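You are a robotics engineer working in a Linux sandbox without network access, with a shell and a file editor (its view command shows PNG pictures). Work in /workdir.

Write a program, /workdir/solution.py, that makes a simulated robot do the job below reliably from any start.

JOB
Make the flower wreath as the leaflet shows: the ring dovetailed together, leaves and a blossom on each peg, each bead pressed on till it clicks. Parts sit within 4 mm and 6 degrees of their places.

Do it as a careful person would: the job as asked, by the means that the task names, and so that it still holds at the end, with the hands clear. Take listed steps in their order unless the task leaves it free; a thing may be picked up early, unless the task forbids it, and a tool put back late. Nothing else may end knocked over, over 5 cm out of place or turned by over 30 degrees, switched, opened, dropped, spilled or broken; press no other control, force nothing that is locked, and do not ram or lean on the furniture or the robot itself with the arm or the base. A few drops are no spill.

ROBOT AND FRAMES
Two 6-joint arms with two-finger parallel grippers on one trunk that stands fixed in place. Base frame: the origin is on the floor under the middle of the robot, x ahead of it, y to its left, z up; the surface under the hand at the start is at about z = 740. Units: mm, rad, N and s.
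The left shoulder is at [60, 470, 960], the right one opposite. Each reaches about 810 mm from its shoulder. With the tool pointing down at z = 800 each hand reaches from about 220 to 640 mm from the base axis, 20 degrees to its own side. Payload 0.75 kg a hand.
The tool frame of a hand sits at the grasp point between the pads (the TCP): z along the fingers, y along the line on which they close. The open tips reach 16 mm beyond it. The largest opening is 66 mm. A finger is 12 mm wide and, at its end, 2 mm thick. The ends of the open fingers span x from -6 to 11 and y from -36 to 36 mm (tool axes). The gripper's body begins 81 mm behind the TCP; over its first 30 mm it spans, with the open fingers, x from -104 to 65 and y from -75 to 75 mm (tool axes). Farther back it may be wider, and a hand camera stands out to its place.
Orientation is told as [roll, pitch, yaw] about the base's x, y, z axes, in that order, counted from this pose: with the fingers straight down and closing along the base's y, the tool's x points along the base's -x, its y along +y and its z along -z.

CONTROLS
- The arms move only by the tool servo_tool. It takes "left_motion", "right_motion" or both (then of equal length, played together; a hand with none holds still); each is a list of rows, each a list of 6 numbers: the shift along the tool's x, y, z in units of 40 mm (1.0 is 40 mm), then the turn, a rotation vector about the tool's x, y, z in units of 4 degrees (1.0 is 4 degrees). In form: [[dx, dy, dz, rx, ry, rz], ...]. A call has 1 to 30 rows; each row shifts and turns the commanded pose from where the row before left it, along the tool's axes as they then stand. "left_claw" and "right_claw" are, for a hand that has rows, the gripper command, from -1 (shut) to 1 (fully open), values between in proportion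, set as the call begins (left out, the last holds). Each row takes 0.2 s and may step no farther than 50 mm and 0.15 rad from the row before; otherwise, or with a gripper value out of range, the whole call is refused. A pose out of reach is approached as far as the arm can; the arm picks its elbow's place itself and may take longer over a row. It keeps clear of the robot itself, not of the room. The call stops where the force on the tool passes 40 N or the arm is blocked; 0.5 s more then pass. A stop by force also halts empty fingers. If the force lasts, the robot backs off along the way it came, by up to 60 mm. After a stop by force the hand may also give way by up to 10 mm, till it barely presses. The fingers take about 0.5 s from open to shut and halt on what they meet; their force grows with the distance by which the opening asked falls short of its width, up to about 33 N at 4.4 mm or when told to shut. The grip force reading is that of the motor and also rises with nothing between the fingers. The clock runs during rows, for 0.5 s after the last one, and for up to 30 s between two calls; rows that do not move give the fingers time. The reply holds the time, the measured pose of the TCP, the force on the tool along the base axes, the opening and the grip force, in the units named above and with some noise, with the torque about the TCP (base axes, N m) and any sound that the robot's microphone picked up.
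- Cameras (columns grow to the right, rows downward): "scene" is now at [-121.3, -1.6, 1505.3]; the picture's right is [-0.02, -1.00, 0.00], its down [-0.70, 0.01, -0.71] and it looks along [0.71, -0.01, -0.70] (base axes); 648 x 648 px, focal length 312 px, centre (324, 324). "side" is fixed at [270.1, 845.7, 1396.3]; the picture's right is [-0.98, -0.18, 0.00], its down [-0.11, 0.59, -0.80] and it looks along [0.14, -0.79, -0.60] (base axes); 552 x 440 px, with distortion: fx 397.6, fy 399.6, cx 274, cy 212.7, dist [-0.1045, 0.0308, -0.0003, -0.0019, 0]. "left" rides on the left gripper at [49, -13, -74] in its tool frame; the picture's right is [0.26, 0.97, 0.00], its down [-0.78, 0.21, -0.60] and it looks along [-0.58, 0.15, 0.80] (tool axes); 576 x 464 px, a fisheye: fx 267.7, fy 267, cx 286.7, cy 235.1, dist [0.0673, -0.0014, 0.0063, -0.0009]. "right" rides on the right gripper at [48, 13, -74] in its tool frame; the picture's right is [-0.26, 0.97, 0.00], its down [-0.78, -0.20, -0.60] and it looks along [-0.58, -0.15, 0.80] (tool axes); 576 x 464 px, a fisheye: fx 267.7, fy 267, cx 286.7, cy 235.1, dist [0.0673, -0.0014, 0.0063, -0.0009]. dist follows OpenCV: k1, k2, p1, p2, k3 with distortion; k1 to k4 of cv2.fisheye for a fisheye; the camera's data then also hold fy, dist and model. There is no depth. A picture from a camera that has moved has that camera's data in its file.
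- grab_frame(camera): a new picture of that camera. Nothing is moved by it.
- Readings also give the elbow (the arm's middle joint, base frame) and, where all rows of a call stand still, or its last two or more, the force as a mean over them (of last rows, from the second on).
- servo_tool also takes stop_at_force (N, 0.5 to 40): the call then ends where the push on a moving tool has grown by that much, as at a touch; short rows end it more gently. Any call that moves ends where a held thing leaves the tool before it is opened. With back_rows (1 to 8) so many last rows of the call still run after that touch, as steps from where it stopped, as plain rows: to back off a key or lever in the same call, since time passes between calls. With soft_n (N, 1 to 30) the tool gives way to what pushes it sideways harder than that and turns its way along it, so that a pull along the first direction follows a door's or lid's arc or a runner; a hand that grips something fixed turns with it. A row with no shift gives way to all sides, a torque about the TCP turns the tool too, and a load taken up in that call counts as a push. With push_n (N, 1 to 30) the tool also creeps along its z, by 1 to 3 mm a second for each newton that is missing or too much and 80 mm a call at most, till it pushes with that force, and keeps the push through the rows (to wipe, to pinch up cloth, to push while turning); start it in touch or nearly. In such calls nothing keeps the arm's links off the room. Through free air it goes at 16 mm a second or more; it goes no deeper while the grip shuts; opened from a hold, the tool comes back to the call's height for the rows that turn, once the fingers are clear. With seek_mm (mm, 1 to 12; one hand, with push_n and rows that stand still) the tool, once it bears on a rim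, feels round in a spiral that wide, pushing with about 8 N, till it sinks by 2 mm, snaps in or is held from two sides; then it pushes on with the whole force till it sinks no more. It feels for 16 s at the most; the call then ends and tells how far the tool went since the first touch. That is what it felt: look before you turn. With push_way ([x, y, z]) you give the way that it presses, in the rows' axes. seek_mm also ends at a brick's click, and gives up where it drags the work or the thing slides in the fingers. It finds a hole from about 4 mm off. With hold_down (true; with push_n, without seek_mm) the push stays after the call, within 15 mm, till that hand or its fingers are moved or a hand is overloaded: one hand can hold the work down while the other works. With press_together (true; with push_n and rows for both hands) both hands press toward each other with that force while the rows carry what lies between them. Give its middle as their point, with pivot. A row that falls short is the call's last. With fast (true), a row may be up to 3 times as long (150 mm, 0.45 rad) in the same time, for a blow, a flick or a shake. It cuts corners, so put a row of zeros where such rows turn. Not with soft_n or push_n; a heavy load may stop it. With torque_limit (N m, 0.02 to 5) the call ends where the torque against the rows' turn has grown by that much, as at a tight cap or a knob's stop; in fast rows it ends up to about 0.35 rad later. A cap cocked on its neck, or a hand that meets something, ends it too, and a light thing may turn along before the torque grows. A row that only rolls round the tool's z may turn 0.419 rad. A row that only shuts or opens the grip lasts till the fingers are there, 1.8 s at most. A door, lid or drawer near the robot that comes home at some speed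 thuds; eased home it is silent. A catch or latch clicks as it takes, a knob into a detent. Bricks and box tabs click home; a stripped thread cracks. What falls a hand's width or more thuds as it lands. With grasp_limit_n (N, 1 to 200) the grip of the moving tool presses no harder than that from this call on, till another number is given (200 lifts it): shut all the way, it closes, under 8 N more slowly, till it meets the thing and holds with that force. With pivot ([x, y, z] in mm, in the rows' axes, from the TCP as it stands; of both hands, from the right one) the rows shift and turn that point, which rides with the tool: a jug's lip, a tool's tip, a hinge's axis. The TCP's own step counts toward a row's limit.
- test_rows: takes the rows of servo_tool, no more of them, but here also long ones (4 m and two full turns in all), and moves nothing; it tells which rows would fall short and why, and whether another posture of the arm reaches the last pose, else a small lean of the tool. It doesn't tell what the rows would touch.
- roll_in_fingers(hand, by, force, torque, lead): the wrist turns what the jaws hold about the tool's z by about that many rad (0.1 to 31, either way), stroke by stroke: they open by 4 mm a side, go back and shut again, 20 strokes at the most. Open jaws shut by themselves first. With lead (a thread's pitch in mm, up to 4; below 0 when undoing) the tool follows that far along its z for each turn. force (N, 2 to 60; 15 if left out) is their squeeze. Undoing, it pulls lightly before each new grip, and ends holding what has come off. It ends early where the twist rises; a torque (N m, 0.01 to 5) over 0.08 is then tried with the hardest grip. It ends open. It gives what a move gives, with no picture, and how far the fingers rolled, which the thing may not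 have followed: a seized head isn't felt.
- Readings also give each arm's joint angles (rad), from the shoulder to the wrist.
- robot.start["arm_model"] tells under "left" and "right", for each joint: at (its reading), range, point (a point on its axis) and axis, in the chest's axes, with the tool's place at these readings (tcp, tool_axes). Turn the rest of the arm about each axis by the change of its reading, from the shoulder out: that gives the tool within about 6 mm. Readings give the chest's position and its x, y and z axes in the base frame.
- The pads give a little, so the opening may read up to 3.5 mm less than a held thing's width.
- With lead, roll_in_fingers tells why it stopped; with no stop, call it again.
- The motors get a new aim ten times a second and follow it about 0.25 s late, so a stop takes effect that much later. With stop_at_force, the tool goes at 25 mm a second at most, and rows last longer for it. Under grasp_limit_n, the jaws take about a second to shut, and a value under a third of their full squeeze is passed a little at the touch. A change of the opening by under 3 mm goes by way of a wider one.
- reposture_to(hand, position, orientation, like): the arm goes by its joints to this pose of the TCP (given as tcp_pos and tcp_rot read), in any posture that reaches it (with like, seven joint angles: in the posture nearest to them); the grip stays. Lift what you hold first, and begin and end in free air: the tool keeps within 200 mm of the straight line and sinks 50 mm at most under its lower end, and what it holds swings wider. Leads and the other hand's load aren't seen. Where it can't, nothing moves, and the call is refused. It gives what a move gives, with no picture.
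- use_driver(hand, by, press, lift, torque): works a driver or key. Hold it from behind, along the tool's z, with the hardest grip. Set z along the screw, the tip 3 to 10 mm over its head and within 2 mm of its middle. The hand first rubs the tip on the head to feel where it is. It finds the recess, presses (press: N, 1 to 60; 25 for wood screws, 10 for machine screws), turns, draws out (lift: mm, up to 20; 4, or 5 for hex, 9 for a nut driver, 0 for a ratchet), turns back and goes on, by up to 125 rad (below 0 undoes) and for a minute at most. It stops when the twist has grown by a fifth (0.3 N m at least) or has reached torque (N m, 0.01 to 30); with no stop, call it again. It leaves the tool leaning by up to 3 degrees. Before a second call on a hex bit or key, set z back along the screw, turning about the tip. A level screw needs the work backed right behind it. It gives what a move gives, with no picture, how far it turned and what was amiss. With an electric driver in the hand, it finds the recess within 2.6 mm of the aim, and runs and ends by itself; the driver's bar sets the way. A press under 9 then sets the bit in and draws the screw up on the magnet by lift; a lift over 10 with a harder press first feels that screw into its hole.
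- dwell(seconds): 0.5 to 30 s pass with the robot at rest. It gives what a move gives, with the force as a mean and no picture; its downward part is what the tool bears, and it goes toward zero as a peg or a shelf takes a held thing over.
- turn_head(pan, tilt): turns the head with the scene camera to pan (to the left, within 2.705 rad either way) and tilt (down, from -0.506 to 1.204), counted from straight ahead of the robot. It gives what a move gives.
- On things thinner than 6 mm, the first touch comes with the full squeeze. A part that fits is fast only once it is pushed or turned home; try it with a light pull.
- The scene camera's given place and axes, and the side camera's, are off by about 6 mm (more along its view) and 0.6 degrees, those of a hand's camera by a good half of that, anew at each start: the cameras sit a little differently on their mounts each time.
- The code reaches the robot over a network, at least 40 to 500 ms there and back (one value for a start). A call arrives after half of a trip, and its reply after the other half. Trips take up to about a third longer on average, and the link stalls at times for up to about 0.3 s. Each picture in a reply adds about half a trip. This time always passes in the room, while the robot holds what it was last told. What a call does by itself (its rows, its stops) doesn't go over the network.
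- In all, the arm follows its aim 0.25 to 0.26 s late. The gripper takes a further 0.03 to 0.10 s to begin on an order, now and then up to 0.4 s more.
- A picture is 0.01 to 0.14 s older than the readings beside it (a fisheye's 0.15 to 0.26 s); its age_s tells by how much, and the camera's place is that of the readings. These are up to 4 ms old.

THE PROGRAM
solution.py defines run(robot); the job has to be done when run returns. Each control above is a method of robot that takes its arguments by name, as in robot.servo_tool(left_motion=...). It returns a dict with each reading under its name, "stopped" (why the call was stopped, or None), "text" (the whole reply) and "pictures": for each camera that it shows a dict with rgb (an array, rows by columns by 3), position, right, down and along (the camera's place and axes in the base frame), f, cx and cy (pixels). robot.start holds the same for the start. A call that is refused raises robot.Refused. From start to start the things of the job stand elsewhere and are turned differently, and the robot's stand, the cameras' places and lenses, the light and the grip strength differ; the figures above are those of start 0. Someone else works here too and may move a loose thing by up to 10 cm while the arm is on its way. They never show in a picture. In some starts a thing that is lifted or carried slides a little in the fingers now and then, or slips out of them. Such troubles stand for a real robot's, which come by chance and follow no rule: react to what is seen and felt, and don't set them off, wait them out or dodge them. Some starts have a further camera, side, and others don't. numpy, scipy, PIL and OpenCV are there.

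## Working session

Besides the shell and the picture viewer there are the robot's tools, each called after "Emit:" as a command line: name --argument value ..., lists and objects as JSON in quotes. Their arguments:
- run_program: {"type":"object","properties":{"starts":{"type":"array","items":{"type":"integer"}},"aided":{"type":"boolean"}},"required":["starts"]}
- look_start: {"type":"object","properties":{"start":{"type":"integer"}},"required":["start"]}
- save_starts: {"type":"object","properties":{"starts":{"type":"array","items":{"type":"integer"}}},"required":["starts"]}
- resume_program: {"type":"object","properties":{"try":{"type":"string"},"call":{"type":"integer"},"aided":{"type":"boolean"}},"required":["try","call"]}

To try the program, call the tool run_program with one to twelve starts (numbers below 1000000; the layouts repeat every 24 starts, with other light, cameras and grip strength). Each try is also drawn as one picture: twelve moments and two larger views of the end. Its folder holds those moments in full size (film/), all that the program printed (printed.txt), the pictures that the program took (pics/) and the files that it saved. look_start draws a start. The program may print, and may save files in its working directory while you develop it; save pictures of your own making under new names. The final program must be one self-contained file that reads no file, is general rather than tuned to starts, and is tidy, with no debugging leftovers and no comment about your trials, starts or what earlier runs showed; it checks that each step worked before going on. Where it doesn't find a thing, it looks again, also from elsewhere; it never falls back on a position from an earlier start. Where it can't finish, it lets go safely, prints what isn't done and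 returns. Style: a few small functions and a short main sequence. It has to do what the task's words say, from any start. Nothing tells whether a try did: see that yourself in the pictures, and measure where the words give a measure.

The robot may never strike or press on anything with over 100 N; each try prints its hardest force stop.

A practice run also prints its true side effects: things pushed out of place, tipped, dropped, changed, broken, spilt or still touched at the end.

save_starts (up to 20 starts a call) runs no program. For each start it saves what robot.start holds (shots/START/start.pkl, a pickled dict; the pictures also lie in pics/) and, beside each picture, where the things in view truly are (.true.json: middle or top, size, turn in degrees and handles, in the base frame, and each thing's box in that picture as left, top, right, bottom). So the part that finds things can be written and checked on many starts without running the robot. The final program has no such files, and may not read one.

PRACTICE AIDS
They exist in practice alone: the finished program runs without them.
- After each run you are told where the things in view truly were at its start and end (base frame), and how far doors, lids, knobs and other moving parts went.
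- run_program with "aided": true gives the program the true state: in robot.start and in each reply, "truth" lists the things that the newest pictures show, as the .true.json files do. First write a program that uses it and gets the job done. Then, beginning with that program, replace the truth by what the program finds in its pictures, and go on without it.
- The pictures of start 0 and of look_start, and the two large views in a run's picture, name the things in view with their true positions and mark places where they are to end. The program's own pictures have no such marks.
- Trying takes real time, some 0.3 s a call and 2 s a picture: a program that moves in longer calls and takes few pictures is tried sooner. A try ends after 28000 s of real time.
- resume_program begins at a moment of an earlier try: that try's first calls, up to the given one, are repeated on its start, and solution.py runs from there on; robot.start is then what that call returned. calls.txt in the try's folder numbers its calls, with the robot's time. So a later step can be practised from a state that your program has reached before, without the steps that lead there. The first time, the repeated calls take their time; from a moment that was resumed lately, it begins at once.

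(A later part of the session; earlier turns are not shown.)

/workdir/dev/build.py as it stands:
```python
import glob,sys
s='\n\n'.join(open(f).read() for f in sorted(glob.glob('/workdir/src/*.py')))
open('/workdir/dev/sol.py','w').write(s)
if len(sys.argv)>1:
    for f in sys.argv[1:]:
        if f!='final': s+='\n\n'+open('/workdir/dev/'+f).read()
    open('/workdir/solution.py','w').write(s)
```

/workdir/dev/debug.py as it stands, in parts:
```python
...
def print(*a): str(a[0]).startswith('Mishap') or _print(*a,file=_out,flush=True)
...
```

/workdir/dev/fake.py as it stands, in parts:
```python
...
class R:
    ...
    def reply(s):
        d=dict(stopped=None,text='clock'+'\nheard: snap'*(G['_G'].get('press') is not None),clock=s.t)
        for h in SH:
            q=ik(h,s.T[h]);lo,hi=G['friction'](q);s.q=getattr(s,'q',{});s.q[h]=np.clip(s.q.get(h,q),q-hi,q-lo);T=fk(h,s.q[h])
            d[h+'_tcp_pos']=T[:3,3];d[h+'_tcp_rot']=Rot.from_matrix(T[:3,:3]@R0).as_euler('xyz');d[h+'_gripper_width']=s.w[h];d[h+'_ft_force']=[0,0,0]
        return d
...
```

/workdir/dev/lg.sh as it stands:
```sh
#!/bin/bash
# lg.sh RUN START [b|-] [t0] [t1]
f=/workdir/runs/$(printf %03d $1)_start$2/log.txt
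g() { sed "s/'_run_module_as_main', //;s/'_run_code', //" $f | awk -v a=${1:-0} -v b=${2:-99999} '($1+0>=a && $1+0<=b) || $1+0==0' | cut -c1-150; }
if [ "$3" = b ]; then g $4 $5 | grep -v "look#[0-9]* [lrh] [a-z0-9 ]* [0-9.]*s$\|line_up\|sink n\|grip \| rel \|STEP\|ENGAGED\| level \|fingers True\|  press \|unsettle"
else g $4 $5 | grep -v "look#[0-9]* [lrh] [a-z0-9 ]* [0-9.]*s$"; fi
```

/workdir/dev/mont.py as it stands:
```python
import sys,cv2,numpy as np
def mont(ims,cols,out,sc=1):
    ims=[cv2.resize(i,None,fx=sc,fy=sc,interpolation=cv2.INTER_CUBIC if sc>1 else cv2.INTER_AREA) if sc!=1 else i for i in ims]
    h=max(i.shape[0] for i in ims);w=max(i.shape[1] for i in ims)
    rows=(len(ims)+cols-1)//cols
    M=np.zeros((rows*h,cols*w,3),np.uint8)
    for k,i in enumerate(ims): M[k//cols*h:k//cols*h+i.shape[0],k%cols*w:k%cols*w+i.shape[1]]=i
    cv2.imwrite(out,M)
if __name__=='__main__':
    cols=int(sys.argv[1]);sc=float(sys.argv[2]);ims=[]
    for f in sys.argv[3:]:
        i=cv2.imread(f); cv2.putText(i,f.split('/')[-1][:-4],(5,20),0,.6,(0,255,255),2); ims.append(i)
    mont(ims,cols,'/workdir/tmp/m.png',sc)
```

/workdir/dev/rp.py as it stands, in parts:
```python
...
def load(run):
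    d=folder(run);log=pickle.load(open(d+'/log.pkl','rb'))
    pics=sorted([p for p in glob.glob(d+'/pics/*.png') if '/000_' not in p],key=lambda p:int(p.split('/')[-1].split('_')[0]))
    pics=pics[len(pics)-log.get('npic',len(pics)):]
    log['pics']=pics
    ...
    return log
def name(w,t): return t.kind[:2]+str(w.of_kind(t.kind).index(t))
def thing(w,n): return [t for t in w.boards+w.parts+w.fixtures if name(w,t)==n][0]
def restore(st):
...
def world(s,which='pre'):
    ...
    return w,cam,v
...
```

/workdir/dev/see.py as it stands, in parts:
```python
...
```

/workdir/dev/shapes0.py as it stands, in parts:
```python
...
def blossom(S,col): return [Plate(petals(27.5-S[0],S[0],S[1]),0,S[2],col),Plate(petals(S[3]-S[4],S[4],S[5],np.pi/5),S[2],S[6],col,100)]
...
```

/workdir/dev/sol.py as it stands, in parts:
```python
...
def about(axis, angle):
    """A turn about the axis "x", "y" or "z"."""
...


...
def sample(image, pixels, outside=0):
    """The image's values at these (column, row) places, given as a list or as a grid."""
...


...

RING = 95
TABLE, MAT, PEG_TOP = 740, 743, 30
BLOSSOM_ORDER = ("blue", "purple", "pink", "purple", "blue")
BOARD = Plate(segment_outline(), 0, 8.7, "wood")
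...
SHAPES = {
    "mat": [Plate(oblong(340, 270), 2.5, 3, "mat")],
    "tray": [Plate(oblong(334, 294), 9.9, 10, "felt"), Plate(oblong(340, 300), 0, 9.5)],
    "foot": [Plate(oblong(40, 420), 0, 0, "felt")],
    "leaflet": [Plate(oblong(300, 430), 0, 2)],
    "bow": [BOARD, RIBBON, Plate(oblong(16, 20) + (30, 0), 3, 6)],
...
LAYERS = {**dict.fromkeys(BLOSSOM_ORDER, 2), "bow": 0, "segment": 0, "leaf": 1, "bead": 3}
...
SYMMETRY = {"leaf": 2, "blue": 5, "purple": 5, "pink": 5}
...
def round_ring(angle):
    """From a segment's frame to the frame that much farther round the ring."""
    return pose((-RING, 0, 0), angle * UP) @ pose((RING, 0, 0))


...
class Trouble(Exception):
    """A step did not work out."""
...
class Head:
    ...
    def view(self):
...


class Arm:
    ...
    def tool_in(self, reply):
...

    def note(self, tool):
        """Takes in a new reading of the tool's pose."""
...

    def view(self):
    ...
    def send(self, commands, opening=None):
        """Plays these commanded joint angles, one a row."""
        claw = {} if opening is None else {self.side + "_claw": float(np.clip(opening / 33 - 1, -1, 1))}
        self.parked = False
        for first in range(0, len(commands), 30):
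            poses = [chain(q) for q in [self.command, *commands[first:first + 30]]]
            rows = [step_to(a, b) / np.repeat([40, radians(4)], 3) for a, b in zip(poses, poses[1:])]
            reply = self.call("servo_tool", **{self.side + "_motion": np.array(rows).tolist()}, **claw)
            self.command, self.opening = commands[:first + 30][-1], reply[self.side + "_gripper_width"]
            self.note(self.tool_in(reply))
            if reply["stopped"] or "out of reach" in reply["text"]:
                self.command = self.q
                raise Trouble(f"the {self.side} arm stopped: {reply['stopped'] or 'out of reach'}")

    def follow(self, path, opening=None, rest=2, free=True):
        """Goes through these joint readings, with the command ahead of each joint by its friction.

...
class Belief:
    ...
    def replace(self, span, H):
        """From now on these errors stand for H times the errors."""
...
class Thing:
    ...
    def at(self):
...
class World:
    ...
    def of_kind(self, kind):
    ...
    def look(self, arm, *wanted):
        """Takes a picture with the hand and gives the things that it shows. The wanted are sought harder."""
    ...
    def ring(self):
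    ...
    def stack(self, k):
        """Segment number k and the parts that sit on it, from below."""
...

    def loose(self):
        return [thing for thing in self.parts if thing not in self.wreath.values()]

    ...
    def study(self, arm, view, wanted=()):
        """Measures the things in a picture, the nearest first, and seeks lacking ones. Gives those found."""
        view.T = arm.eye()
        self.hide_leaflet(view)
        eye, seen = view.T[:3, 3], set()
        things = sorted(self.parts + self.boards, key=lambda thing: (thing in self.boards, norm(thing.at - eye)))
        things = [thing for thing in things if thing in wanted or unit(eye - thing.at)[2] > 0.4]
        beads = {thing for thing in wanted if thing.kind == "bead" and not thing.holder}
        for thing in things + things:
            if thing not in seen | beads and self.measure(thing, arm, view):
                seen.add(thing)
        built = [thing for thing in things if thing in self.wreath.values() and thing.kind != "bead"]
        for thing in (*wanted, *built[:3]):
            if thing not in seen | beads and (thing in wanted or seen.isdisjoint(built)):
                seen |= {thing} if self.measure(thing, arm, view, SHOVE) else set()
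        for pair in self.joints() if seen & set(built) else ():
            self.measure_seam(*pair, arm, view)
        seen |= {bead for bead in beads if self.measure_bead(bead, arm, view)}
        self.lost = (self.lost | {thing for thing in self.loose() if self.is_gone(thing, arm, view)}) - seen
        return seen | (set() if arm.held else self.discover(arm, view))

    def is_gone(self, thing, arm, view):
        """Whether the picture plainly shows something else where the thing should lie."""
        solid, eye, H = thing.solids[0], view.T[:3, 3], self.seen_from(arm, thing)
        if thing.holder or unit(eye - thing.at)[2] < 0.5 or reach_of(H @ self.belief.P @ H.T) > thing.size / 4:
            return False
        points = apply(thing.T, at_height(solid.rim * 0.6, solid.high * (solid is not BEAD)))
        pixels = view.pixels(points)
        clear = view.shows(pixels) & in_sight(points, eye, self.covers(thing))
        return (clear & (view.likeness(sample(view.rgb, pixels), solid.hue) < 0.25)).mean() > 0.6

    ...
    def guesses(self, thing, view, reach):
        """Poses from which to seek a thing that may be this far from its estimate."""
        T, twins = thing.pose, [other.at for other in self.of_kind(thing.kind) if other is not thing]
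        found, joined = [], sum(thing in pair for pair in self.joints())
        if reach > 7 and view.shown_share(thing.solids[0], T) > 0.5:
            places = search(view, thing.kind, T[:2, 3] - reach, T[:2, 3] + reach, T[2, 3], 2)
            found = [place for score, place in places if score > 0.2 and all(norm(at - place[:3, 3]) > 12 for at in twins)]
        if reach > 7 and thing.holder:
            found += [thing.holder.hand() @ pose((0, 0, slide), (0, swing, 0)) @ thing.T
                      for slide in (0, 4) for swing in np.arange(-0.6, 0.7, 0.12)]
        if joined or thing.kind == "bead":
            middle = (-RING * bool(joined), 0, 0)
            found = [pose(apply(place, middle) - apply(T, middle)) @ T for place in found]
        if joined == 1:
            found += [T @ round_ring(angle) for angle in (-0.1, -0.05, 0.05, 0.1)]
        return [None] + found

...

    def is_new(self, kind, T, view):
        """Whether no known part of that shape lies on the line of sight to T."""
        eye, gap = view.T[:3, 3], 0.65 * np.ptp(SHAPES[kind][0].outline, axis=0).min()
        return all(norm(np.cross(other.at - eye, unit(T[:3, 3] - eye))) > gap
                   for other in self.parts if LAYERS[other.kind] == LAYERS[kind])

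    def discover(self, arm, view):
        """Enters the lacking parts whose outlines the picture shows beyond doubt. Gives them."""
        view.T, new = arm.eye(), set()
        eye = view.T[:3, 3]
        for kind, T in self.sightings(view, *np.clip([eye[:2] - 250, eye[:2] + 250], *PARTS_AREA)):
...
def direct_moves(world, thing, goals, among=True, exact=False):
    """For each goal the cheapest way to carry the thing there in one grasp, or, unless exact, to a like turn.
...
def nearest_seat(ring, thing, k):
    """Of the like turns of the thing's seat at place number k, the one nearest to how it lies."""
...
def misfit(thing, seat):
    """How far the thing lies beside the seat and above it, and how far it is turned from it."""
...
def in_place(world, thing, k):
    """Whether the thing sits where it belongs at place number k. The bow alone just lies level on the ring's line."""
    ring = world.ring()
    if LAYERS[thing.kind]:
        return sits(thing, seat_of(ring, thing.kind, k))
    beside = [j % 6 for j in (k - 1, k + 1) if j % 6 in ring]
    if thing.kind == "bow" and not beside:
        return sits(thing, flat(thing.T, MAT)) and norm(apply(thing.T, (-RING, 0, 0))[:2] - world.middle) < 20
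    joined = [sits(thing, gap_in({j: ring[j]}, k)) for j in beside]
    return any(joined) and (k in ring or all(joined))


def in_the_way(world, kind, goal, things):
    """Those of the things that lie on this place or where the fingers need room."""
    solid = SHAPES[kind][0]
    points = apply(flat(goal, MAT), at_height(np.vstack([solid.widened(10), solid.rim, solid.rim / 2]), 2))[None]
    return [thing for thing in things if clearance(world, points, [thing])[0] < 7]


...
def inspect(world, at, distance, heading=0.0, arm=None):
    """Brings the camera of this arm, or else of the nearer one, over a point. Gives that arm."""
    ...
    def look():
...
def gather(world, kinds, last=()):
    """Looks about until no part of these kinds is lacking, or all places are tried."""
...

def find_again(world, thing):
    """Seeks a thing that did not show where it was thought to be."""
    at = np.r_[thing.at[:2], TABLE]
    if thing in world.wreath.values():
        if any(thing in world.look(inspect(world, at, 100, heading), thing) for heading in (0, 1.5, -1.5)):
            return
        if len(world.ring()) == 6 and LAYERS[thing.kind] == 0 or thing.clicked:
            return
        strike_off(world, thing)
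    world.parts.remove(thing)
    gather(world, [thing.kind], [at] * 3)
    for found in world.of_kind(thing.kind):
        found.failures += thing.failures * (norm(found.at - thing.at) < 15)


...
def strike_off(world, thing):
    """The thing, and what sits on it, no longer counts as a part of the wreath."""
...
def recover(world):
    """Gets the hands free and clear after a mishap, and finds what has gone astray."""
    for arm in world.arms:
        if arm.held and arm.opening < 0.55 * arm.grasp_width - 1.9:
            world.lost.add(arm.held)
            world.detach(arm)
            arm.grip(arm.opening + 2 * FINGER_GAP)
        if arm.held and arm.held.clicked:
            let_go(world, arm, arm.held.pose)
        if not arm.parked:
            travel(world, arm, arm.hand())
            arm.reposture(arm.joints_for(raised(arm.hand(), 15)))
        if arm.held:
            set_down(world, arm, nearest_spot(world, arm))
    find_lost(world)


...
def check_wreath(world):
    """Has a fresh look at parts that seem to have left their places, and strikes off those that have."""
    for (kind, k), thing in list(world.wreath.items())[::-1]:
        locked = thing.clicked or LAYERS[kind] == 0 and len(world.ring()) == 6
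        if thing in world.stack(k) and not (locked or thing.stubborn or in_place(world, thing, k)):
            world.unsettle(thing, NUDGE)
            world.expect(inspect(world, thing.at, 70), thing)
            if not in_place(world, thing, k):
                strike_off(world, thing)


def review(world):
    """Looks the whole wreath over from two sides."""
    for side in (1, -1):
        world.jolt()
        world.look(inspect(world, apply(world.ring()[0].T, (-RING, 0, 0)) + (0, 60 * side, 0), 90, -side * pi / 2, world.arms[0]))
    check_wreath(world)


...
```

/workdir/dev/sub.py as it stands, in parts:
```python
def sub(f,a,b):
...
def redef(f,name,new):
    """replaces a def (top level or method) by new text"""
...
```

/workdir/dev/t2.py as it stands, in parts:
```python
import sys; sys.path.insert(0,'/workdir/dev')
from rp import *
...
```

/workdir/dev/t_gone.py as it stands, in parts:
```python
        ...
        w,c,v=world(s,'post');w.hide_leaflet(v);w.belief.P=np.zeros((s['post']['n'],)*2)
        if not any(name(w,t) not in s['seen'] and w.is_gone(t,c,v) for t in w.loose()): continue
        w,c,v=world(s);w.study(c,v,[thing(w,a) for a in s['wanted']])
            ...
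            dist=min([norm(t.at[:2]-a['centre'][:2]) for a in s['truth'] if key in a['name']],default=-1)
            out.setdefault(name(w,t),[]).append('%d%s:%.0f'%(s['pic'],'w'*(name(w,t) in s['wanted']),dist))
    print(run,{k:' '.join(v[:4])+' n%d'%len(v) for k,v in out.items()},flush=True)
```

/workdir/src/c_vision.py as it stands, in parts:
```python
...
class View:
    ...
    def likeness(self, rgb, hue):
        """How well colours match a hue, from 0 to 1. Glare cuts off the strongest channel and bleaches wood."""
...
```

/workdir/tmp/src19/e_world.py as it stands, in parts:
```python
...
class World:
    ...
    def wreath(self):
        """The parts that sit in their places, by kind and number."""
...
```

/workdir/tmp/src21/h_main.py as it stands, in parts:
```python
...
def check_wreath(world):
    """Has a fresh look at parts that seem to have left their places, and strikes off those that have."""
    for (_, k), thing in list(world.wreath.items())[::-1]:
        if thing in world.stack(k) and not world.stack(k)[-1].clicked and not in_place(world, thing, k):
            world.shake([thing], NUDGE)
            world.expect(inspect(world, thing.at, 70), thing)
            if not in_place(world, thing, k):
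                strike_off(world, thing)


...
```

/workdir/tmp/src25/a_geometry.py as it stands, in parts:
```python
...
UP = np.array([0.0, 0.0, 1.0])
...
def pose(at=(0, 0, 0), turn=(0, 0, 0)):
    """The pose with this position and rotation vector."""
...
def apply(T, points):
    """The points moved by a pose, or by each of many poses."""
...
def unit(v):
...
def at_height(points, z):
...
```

```bash
cd /workdir && grep -h -A8 "PICK.* \(bl\|pu\|pi\)[01] " runs/02[456]_start*/log.txt | grep "grip 0.0" | awk '{print int($5)}' | sort -n | uniq -c | tr '\n' ';'; echo; sh dev/lg.sh 26 83 - 1000 1500 | grep -B22 -A6 STRAIGHT | head -60; cat > dev/t3.py <<'E'
import sys; sys.path.insert(0,'/workdir/dev')
from rp import *
for d in sorted(glob.glob('/workdir/runs/025_start*/log.pkl')):
    run=d.split('/')[-2].replace('_start','_');log=load(run);w=restore(log['snaps'][-1]['pre']);out=[]
    for (kind,k),t in w.wreath.items():
        if kind=='leaf':
            T=t.T;t.nudges=1;c=[]
            for a in(-.09,.09):
                t.T=T@about('z',a);m=direct_moves(w,t,[nearest_seat(w.ring(),t,k)],exact=True)[0];c.append(m.cost)
            t.T=T;out.append('(%.0f %.0f) w%.0f %.0f %.0f'%(*t.at[:2],m.width,*c))
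    print(run,*out)
E
python3 dev/t3.py
```

```text
      2 0;      2 25;      2 34;      9 35;     10 36;     26 37;     17 38;      4 39;      1 44;      1 45;      1 46;      7 47;      7 48;     59 49;     68 50;      2 51;      1 52;
1160  bead be1 True (287.3 296.6 747.0 y0.0 t0.0) -0.26
1160 PICK call 768 be1 left cost 1.2 w16 (287.3 296.6 747.0 y0.0 t0.0) lean 21 at [ 0.   0.  -1.6] to (407.9 55.9 770.0 y95.7 t0.0)
1162  bead be1 True (288.1 296.0 747.0 y0.0 t0.0) -0.26 -0.27
1164  bead be1 True (288.1 296.1 747.0 y0.0 t0.0) -0.26 -0.27 -0.26
1168  line_up n 2 off 1.63 2.2 [0. 0.]
1170  sink n 2 off 2.36 -0.6
1172  grip 0.0 -> 15.5
1184  line_up n 4 off 0.89 -1.0 [-0.1  0.2]
1185  sink n 1 off 0.35 -0.4
1185    rel [0.1 0.2 5.4|-0.1 0.3 -0.1] j3 1.34
1185  ENGAGED
1187 TEXT heard: snap
1187  sink n 1 off 0.73 1.9
1187 PRESS call 790 (406.1 51.0 771.9 y94.5 t0.2)
1188   press [ 0.2  0.1 -0.2] [-0.1  0.3 -0.1] F [3.7, -2.6, 12.6] w 15.0
1188 PRESSED True (406.3 51.1 771.8 y94.5 t0.4)
1190  grip 26.0 -> 26.3
1193  bead be1 True (406.2 50.4 770.1 y0.0 t0.0) -0.28
1193 PUT be1 (406.2 50.4 770.1 y0.0 t0.0) 1[0.1 0.1 0.1|-0.2 0.1 -4.6]
1193   unsettle le2 2
1196 STRIKE le2 (556.8 -15.1 753.3 y-89.4 t0.2)
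1196 STEP leaf 5
1196 STRAIGHTEN le2
1196 PICK call 798 le2 left cost inf w20 (556.8 -15.1 753.3 y-89.4 t0.2) lean -42 at [3.3 0.  1.7] to (557.5 -15.3 753.0 y-84.4 t0.0)
1196 TROUBLE no hand can get at a leaf ['build', 'advance', 'straighten', 'handle', 'grasp']
1200 STRAIGHTEN le2
1200 PICK call 801 le2 left cost inf w20 (556.8 -15.1 753.3 y-89.4 t0.2) lean -42 at [3.3 0.  1.7] to (557.5 -15.3 753.0 y-84.4 t0.0)
1200 TROUBLE no hand can get at a leaf ['build', 'advance', 'straighten', 'handle', 'grasp']
1203 STRAIGHTEN le2
1203 PICK call 804 le2 left cost inf w20 (556.8 -15.1 753.3 y-89.4 t0.2) lean -42 at [3.3 0.  1.7] to (557.5 -15.3 753.0 y-84.4 t0.0)
1203 TROUBLE no hand can get at a leaf ['build', 'advance', 'straighten', 'handle', 'grasp']
1206 STRAIGHTEN le2
1206 PICK call 807 le2 left cost inf w20 (556.8 -15.1 753.3 y-89.4 t0.2) lean -42 at [3.3 0.  1.7] to (557.5 -15.3 753.0 y-84.4 t0.0)
1206 TROUBLE no hand can get at a leaf ['build', 'advance', 'straighten', 'handle', 'grasp']
1209 STEP blue 5
1209 STEP bead 2
1214  bead be0 True (462.1 427.3 757.0 y0.0 t0.0) -0.27
1214 PICK call 812 be0 left cost 1.2 w16 (462.1 427.3 757.0 y0.0 t0.0) lean 21 at [ 0.   0.  -1.6] to (366.0 -34.3 770.0 y65.6 t0.0)
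025_36 (461 -67) w44 6 6 (493 21) w44 8 8 (432 93) w44 5 6 (339 78) w44 5 5 (306 -12) w20 1 1
025_37 (401 88) w44 5 5 (343 13) w44 6 6 (382 -75) w44 5 5 (477 -85) w44 6 7 (534 -10) w44 9 10
025_38 (520 -13) w44 10 10 (425 3) w44 6 6 (364 -69) w44 6 6 (397 -156) w44 5 5 (491 -173) w44 6 5
025_39 (515 1) w44 9 10 (421 14) w44 7 7 (363 -60) w44 5 5 (397 -149) w44 5 5 (490 -163) w44 5 5
025_40 (444 102) w44 6 6 (385 27) w44 6 6 (420 -61) w44 6 6 (515 -74) w44 7 7 (573 -0) w44 15 386
025_41 (413 90) w44 6 6 (356 14) w44 6 6 (394 -72) w44 5 5 (490 -82) w44 6 7 (546 -5) w44 15 16
025_42 (546 47) w44 8 8 (451 45) w44 7 7 (407 -37) w44 6 6 (457 -117) w44 5 5 (552 -115) w44 7 7
025_43 (553 53) w44 9 9 (457 51) w44 7 7 (413 -32) w44 6 6 (463 -112) w44 6 6 (560 -110) w44 7 7
025_44 (481 91) w44 7 7 (387 76) w44 5 5 (354 -14) w44 6 6 (415 -86) w44 5 5 (507 -70) w44 8 8
025_45 (363 144) w44 5 5 (302 71) w44 5 5 (334 -18) w44 5 5 (428 -32) w44 6 6 (489 40) w44 7 7
025_46 (490 -85) w44 6 7 (443 -3) w44 7 7 (349 -4) w44 5 6 (301 -86) w44 5 5 (349 -168) w44 5 6
025_47 (533 -37) w44 13 14 (450 12) w44 7 7 (369 -33) w44 6 6 (368 -127) w44 5 5 (450 -178) w44 5 5
```

```bash
cd /workdir && cat > dev/e1.py <<'E'
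from sub import *
sub('d','''            self.command, self.opening = commands[:first + 30][-1], reply[self.side + "_gripper_width"]
            self.note(self.tool_in(reply))
''','''            slipped = self.held and reply[self.side + "_gripper_width"] < self.opening - 5
            self.command, self.opening = commands[:first + 30][-1], reply[self.side + "_gripper_width"]
            self.note(self.tool_in(reply))
''')
sub('d','''                raise Trouble(f"the {self.side} arm stopped: {reply['stopped'] or 'out of reach'}")
''','''                raise Trouble(f"the {self.side} arm stopped: {reply['stopped'] or 'out of reach'}")
            if slipped:
                raise Trouble(f"the {self.held.kind} has slipped in the fingers")
''')
sub('e','''{thing for thing in self.loose() if self.is_gone(thing, arm, view)}''','''{thing for thing in self.parts if self.is_gone(thing, arm, view)}''')
redef('e','is_new','''
    def is_new(self, kind, T, view):
        """Whether no known part of that shape lies on the line of sight to T, or overlaps it on the same circle."""
        eye, gap = view.T[:3, 3], 0.65 * np.ptp(SHAPES[kind][0].outline, axis=0).min()
        for other in [other for other in self.parts if LAYERS[other.kind] == LAYERS[kind]]:
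            on_circle = LAYERS[kind] == 0 and norm((apply(T, HUB) - apply(other.pose, HUB))[:2]) < 15
            if norm(np.cross(other.at - eye, unit(T[:3, 3] - eye))) < gap or on_circle and norm(other.at - T[:3, 3]) < 80:
                return False
        return True
''')
sub('b','''RING = 95
''','''RING = 95
HUB = np.array([-RING, 0, 0])
''')
sub('b','return pose((-RING, 0, 0), angle * UP) @ pose((RING, 0, 0))','return pose(HUB, angle * UP) @ pose(-HUB)')
sub('e','middle = (-RING * bool(joined), 0, 0)','middle = HUB * bool(joined)')
sub('f','apply(thing.T, (-RING, 0, 0))','apply(thing.T, HUB)')
sub('h','apply(world.ring()[0].T, (-RING, 0, 0))','apply(world.ring()[0].T, HUB)')
redef('h','find_again','''
def is_still_there(world, thing):
    """Looks for a thing on the ring from up to three sides. What is locked in counts unless it is plainly gone."""
    for heading in (0, 1.5, -1.5):
        world.lost.discard(thing)
        if thing in world.look(inspect(world, at_height(thing.at[:2], TABLE), 100, heading), thing):
            return True
        if thing in world.lost:
            return False
    return world.is_locked(thing)


def find_again(world, thing):
    """Seeks a thing that did not show where it was thought to be."""
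    if any(norm(segment.at - thing.at) < RING + 10 for segment in world.ring().values()) and is_still_there(world, thing):
        return
    strike_off(world, thing)
    world.parts.remove(thing)
    gather(world, [thing.kind], [at_height(thing.at[:2], TABLE)] * 3)
    for found in world.of_kind(thing.kind):
        found.failures += thing.failures * (norm(found.at - thing.at) < 15)
''')
sub('e','''    def loose(self):''','''    def is_locked(self, thing):
        """Whether it is a bead that has clicked or a segment of the closed ring."""
        return thing.clicked or len(self.ring()) == 6 and thing in self.ring().values()

    def loose(self):''')
sub('h','''        locked = thing.clicked or LAYERS[kind] == 0 and len(world.ring()) == 6
        if thing in world.stack(k) and not (locked or thing.stubborn or in_place(world, thing, k)):''','''        if thing in world.stack(k) and not (world.is_locked(thing) or thing.stubborn or in_place(world, thing, k)):''')
sub('h','''    for (kind, k), thing in list(world.wreath.items())[::-1]:
        if thing in world.stack(k) and not (world''','''    for (_, k), thing in list(world.wreath.items())[::-1]:
        if thing in world.stack(k) and not (world''')
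sub('h','''        if arm.held and arm.held.clicked:
''','''        if arm.held and (arm.held.clicked or is_threaded(world, arm.held)):
''')
sub('h','''    """Gets the hands free and clear after a mishap, and finds what has gone astray."""''','''    """Gets the hands free and clear after a mishap, and finds what has gone astray. What is on a peg stays there."""''')
sub('f','''def in_the_way(''','''def is_threaded(world, thing):
    """Whether a peg of the ring reaches through this leaf spray or blossom."""
    misfits = [misfit(thing, segment.T) for segment in world.ring().values()]
    return thing.kind in SYMMETRY and any(beside < 6 and above < PEG_TOP - 3 for beside, above, _ in misfits)


def in_the_way(''')
sub('dev/t_gone.py','for t in w.loose()','for t in w.parts')
sub('dev/t_gone.py',"'w'*(name(w,t) in s['wanted'])","'w'*(name(w,t) in s['wanted'])+'W'*(t in w.wreath.values())")
E
python3 dev/e1.py && python3 dev/build.py; grep -n "def at_height" -A4 src/a_geometry.py; cat dev/replay.py | head -30; (time python3 dev/t_gone.py 25) > tmp/g25.txt 2>&1 & cd /workdir; python3 dev/t_gone.py 24; wait; cat tmp/g25.txt
```

```text
71:def at_height(points, z):
72-    return np.concatenate([points, np.full(np.shape(points)[:-1] + (1,), z)], -1)
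73-
74-
75-def yaw_of(T):
"""replay.py RUN n: each measurement in that picture"""
from rp import *
import sol
bf=sol.best_fit;last=[None]
def spy(*a,**k): last[0]=bf(*a,**k);return last[0]
sol.best_fit=spy
me=World.measure
def m(w,t,a,v,slack=0*NUDGE):
    last[0]=None;y=yaw_of(w.ring()[0].T) if 0 in w.ring() else 0;H=w.seen_from(a,t);d=np.sqrt(np.diag(H@w.belief.P@H.T));r=me(w,t,a,v,slack);F=last[0]
    if F: print(' ',name(w,t),r,'' if not slack.any() else 'SLACK','hits',F.hits,'%.2f'%F.share,s6(F.step),'doubt',s6(d),'ring %+.1f'%np.degrees((yaw_of(w.ring()[0].T) if 0 in w.ring() else 0)-y))
    return r
World.measure=m
fs=sol.find_seam
def g(*a):
    r=fs(*a)
    if r is not None: print('  seam %.1f'%r)
    return r
sol.find_seam=g
for a in sys.argv[1:]:
    if '_' in a: log=load(a);continue
    s=log['by'][int(a)];w,c,v=world(s);print(a,s['wanted'],s['post']['extra']['wreath'].values())
    w.study(c,v,[thing(w,n) for n in s['wanted']])
024_0 {'le4': '130W:4 n1'}
024_13 {'le3': '118W:95 127W:101 128W:99 129W:96 n7', 'pi0': '118W:58 121W:52 122W:51 123W:54 n10'}
024_15 {'bo0': '14:72 n1'}
024_16 {}
024_18 {}
024_2 {'be1': '24:-1 25:-1 27:-1 n3'}
024_22 {'be4': '158W:-1 n1'}
024_23 {'se0': '20w:67 n1'}
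024_5 {}
024_6 {'be0': '132:-1 n1', 'bo0': '154W:4 n1'}
024_7 {}
024_9 {}
025_36 {}
025_37 {'bo0': '160W:14 n1'}
025_38 {'bo0': '98W:5 n1'}
025_39 {}
025_40 {}
025_41 {'bo0': '7:88 8:90 n2'}
025_42 {}
025_43 {}
025_44 {'se0': '49w:60 n1'}
025_45 {}
025_46 {}
025_47 {}

real	2m29.568s
user	2m24.656s
sys	0m0.878s
```

```bash
cd /workdir && rm -f tmp/m.png; python3 dev/see.py 24_0 130 24_22 158 24_6 154 25_37 160 25_38 98 cols=3 sc=0.9
```

```text
(no output)
```

View /workdir/tmp/m.png

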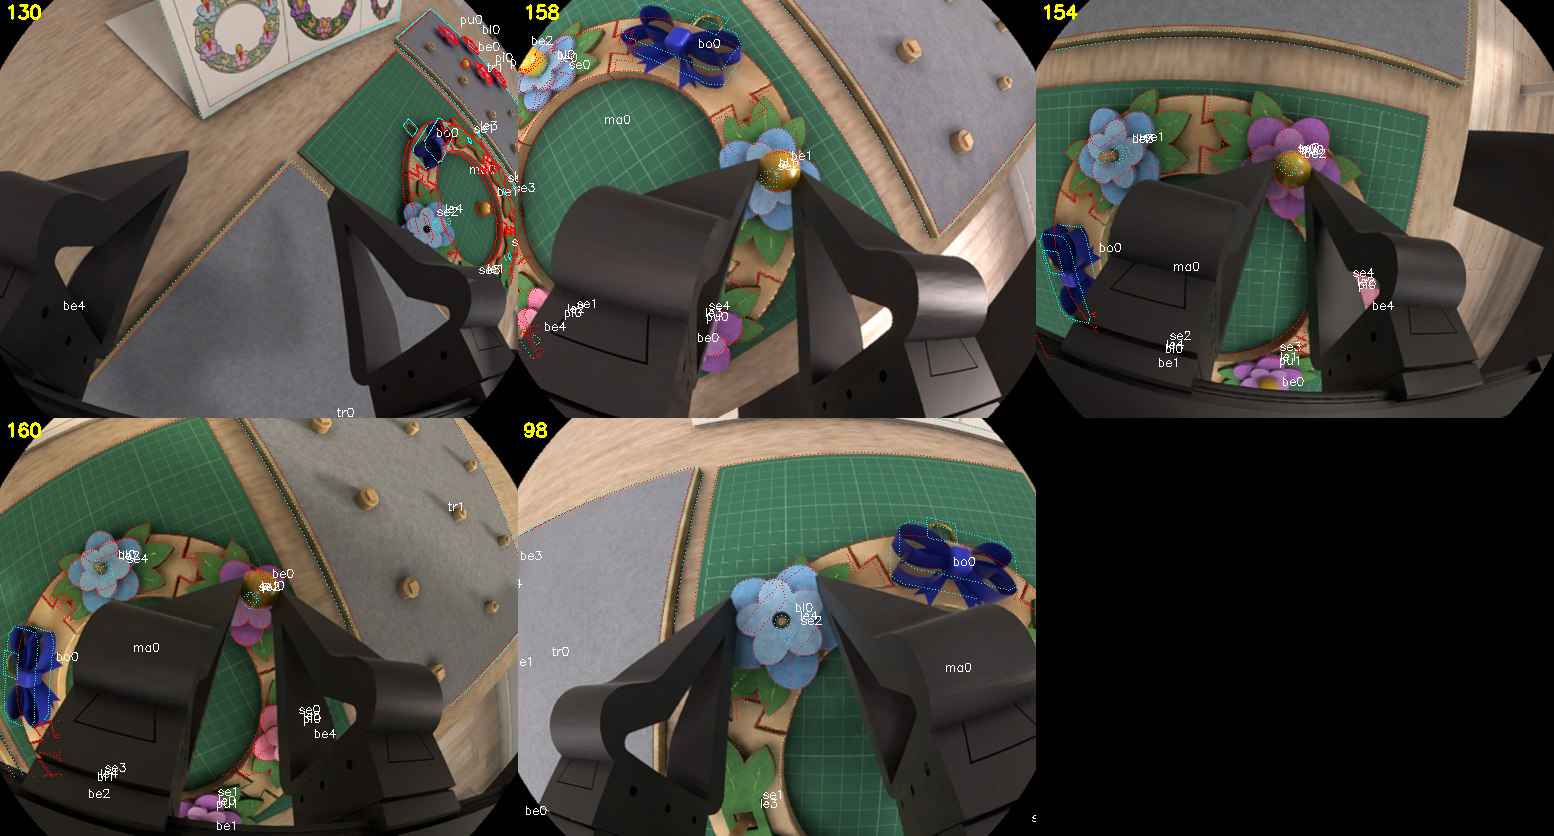

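```bash
cd /workdir && cat > dev/e1.py <<'E'
from sub import *
sub('e','''        return (clear & (view.likeness(sample(view.rgb, pixels), solid.hue) < 0.25)).mean() > 0.6''',
'''        match = np.max([view.likeness(sample(view.rgb, pixels), hue) for hue in (solid.hue, "navy")], axis=0)
        return (clear & (match < 0.25)).mean() > 0.6''')
redef('h','is_still_there','''
def is_still_there(world, thing):
    """Looks for a thing at the ring from up to three sides. What is locked in counts unless it is plainly gone."""
    gone = 0
    for heading in (0, 1.5, -1.5):
        world.lost.discard(thing)
        if thing in world.look(inspect(world, at_height(thing.at[:2], TABLE), 100, heading), thing):
            return True
        gone += thing in world.lost
    return world.is_locked(thing) and gone < 2
''')
E
python3 dev/e1.py && python3 dev/build.py; cat > dev/t_reg.py <<'E'
"""t_reg.py RUN step: seen sets now vs logged"""
import sys; sys.path.insert(0,'/workdir/dev')
from rp import *
tot=collections.Counter()
for d in sorted(glob.glob('/workdir/runs/%03d_start*/log.pkl'%int(sys.argv[1]))):
    run=d.split('/')[-2].replace('_start','_');log=load(run);out=[]
    for s in log['snaps'][3::int(sys.argv[2])]:
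        w,c,v=world(s);seen={name(w,t) for t in w.study(c,v,[thing(w,a) for a in s['wanted']])};old=set(s['seen'])
        tot['same']+=len(seen&old)
        for n in seen-old: tot['+'+n[:2]]+=1
        for n in old-seen: tot['-'+n[:2]]+=1
        out+=['%d%s%s'%(s['pic'],'+-'[n in old],n) for n in seen^old if n in s['wanted']]
    if out: print(run,*out)
print(sorted(tot.items()))
E
python3 dev/t_reg.py 25 8 > tmp/r25.txt & cd /workdir; python3 dev/t_reg.py 24 8; wait; cat tmp/r25.txt; python3 dev/build.py debug.py; python3 dev/fake.py 0 >/dev/null 2>tmp/err; tail -3 tmp/err; grep -c PUT log.txt; grep "TROUBLE\|Error\|END\|Not done" log.txt | cut -c1-150 | head
```

```text
[('+be', 2), ('-le', 1), ('-pu', 1), ('-se', 2), ('same', 2020)]
[('+be', 1), ('same', 2065)]
32
Not done: the blue at place 1, counted round the ring from the bow.
Not done: the purple at place 2, counted round the ring from the bow.
1228 END calls 819 pics 183 cpu 41
```

```bash
cd /workdir; python3 dev/build.py debug.py
```

```text
(no output)
```

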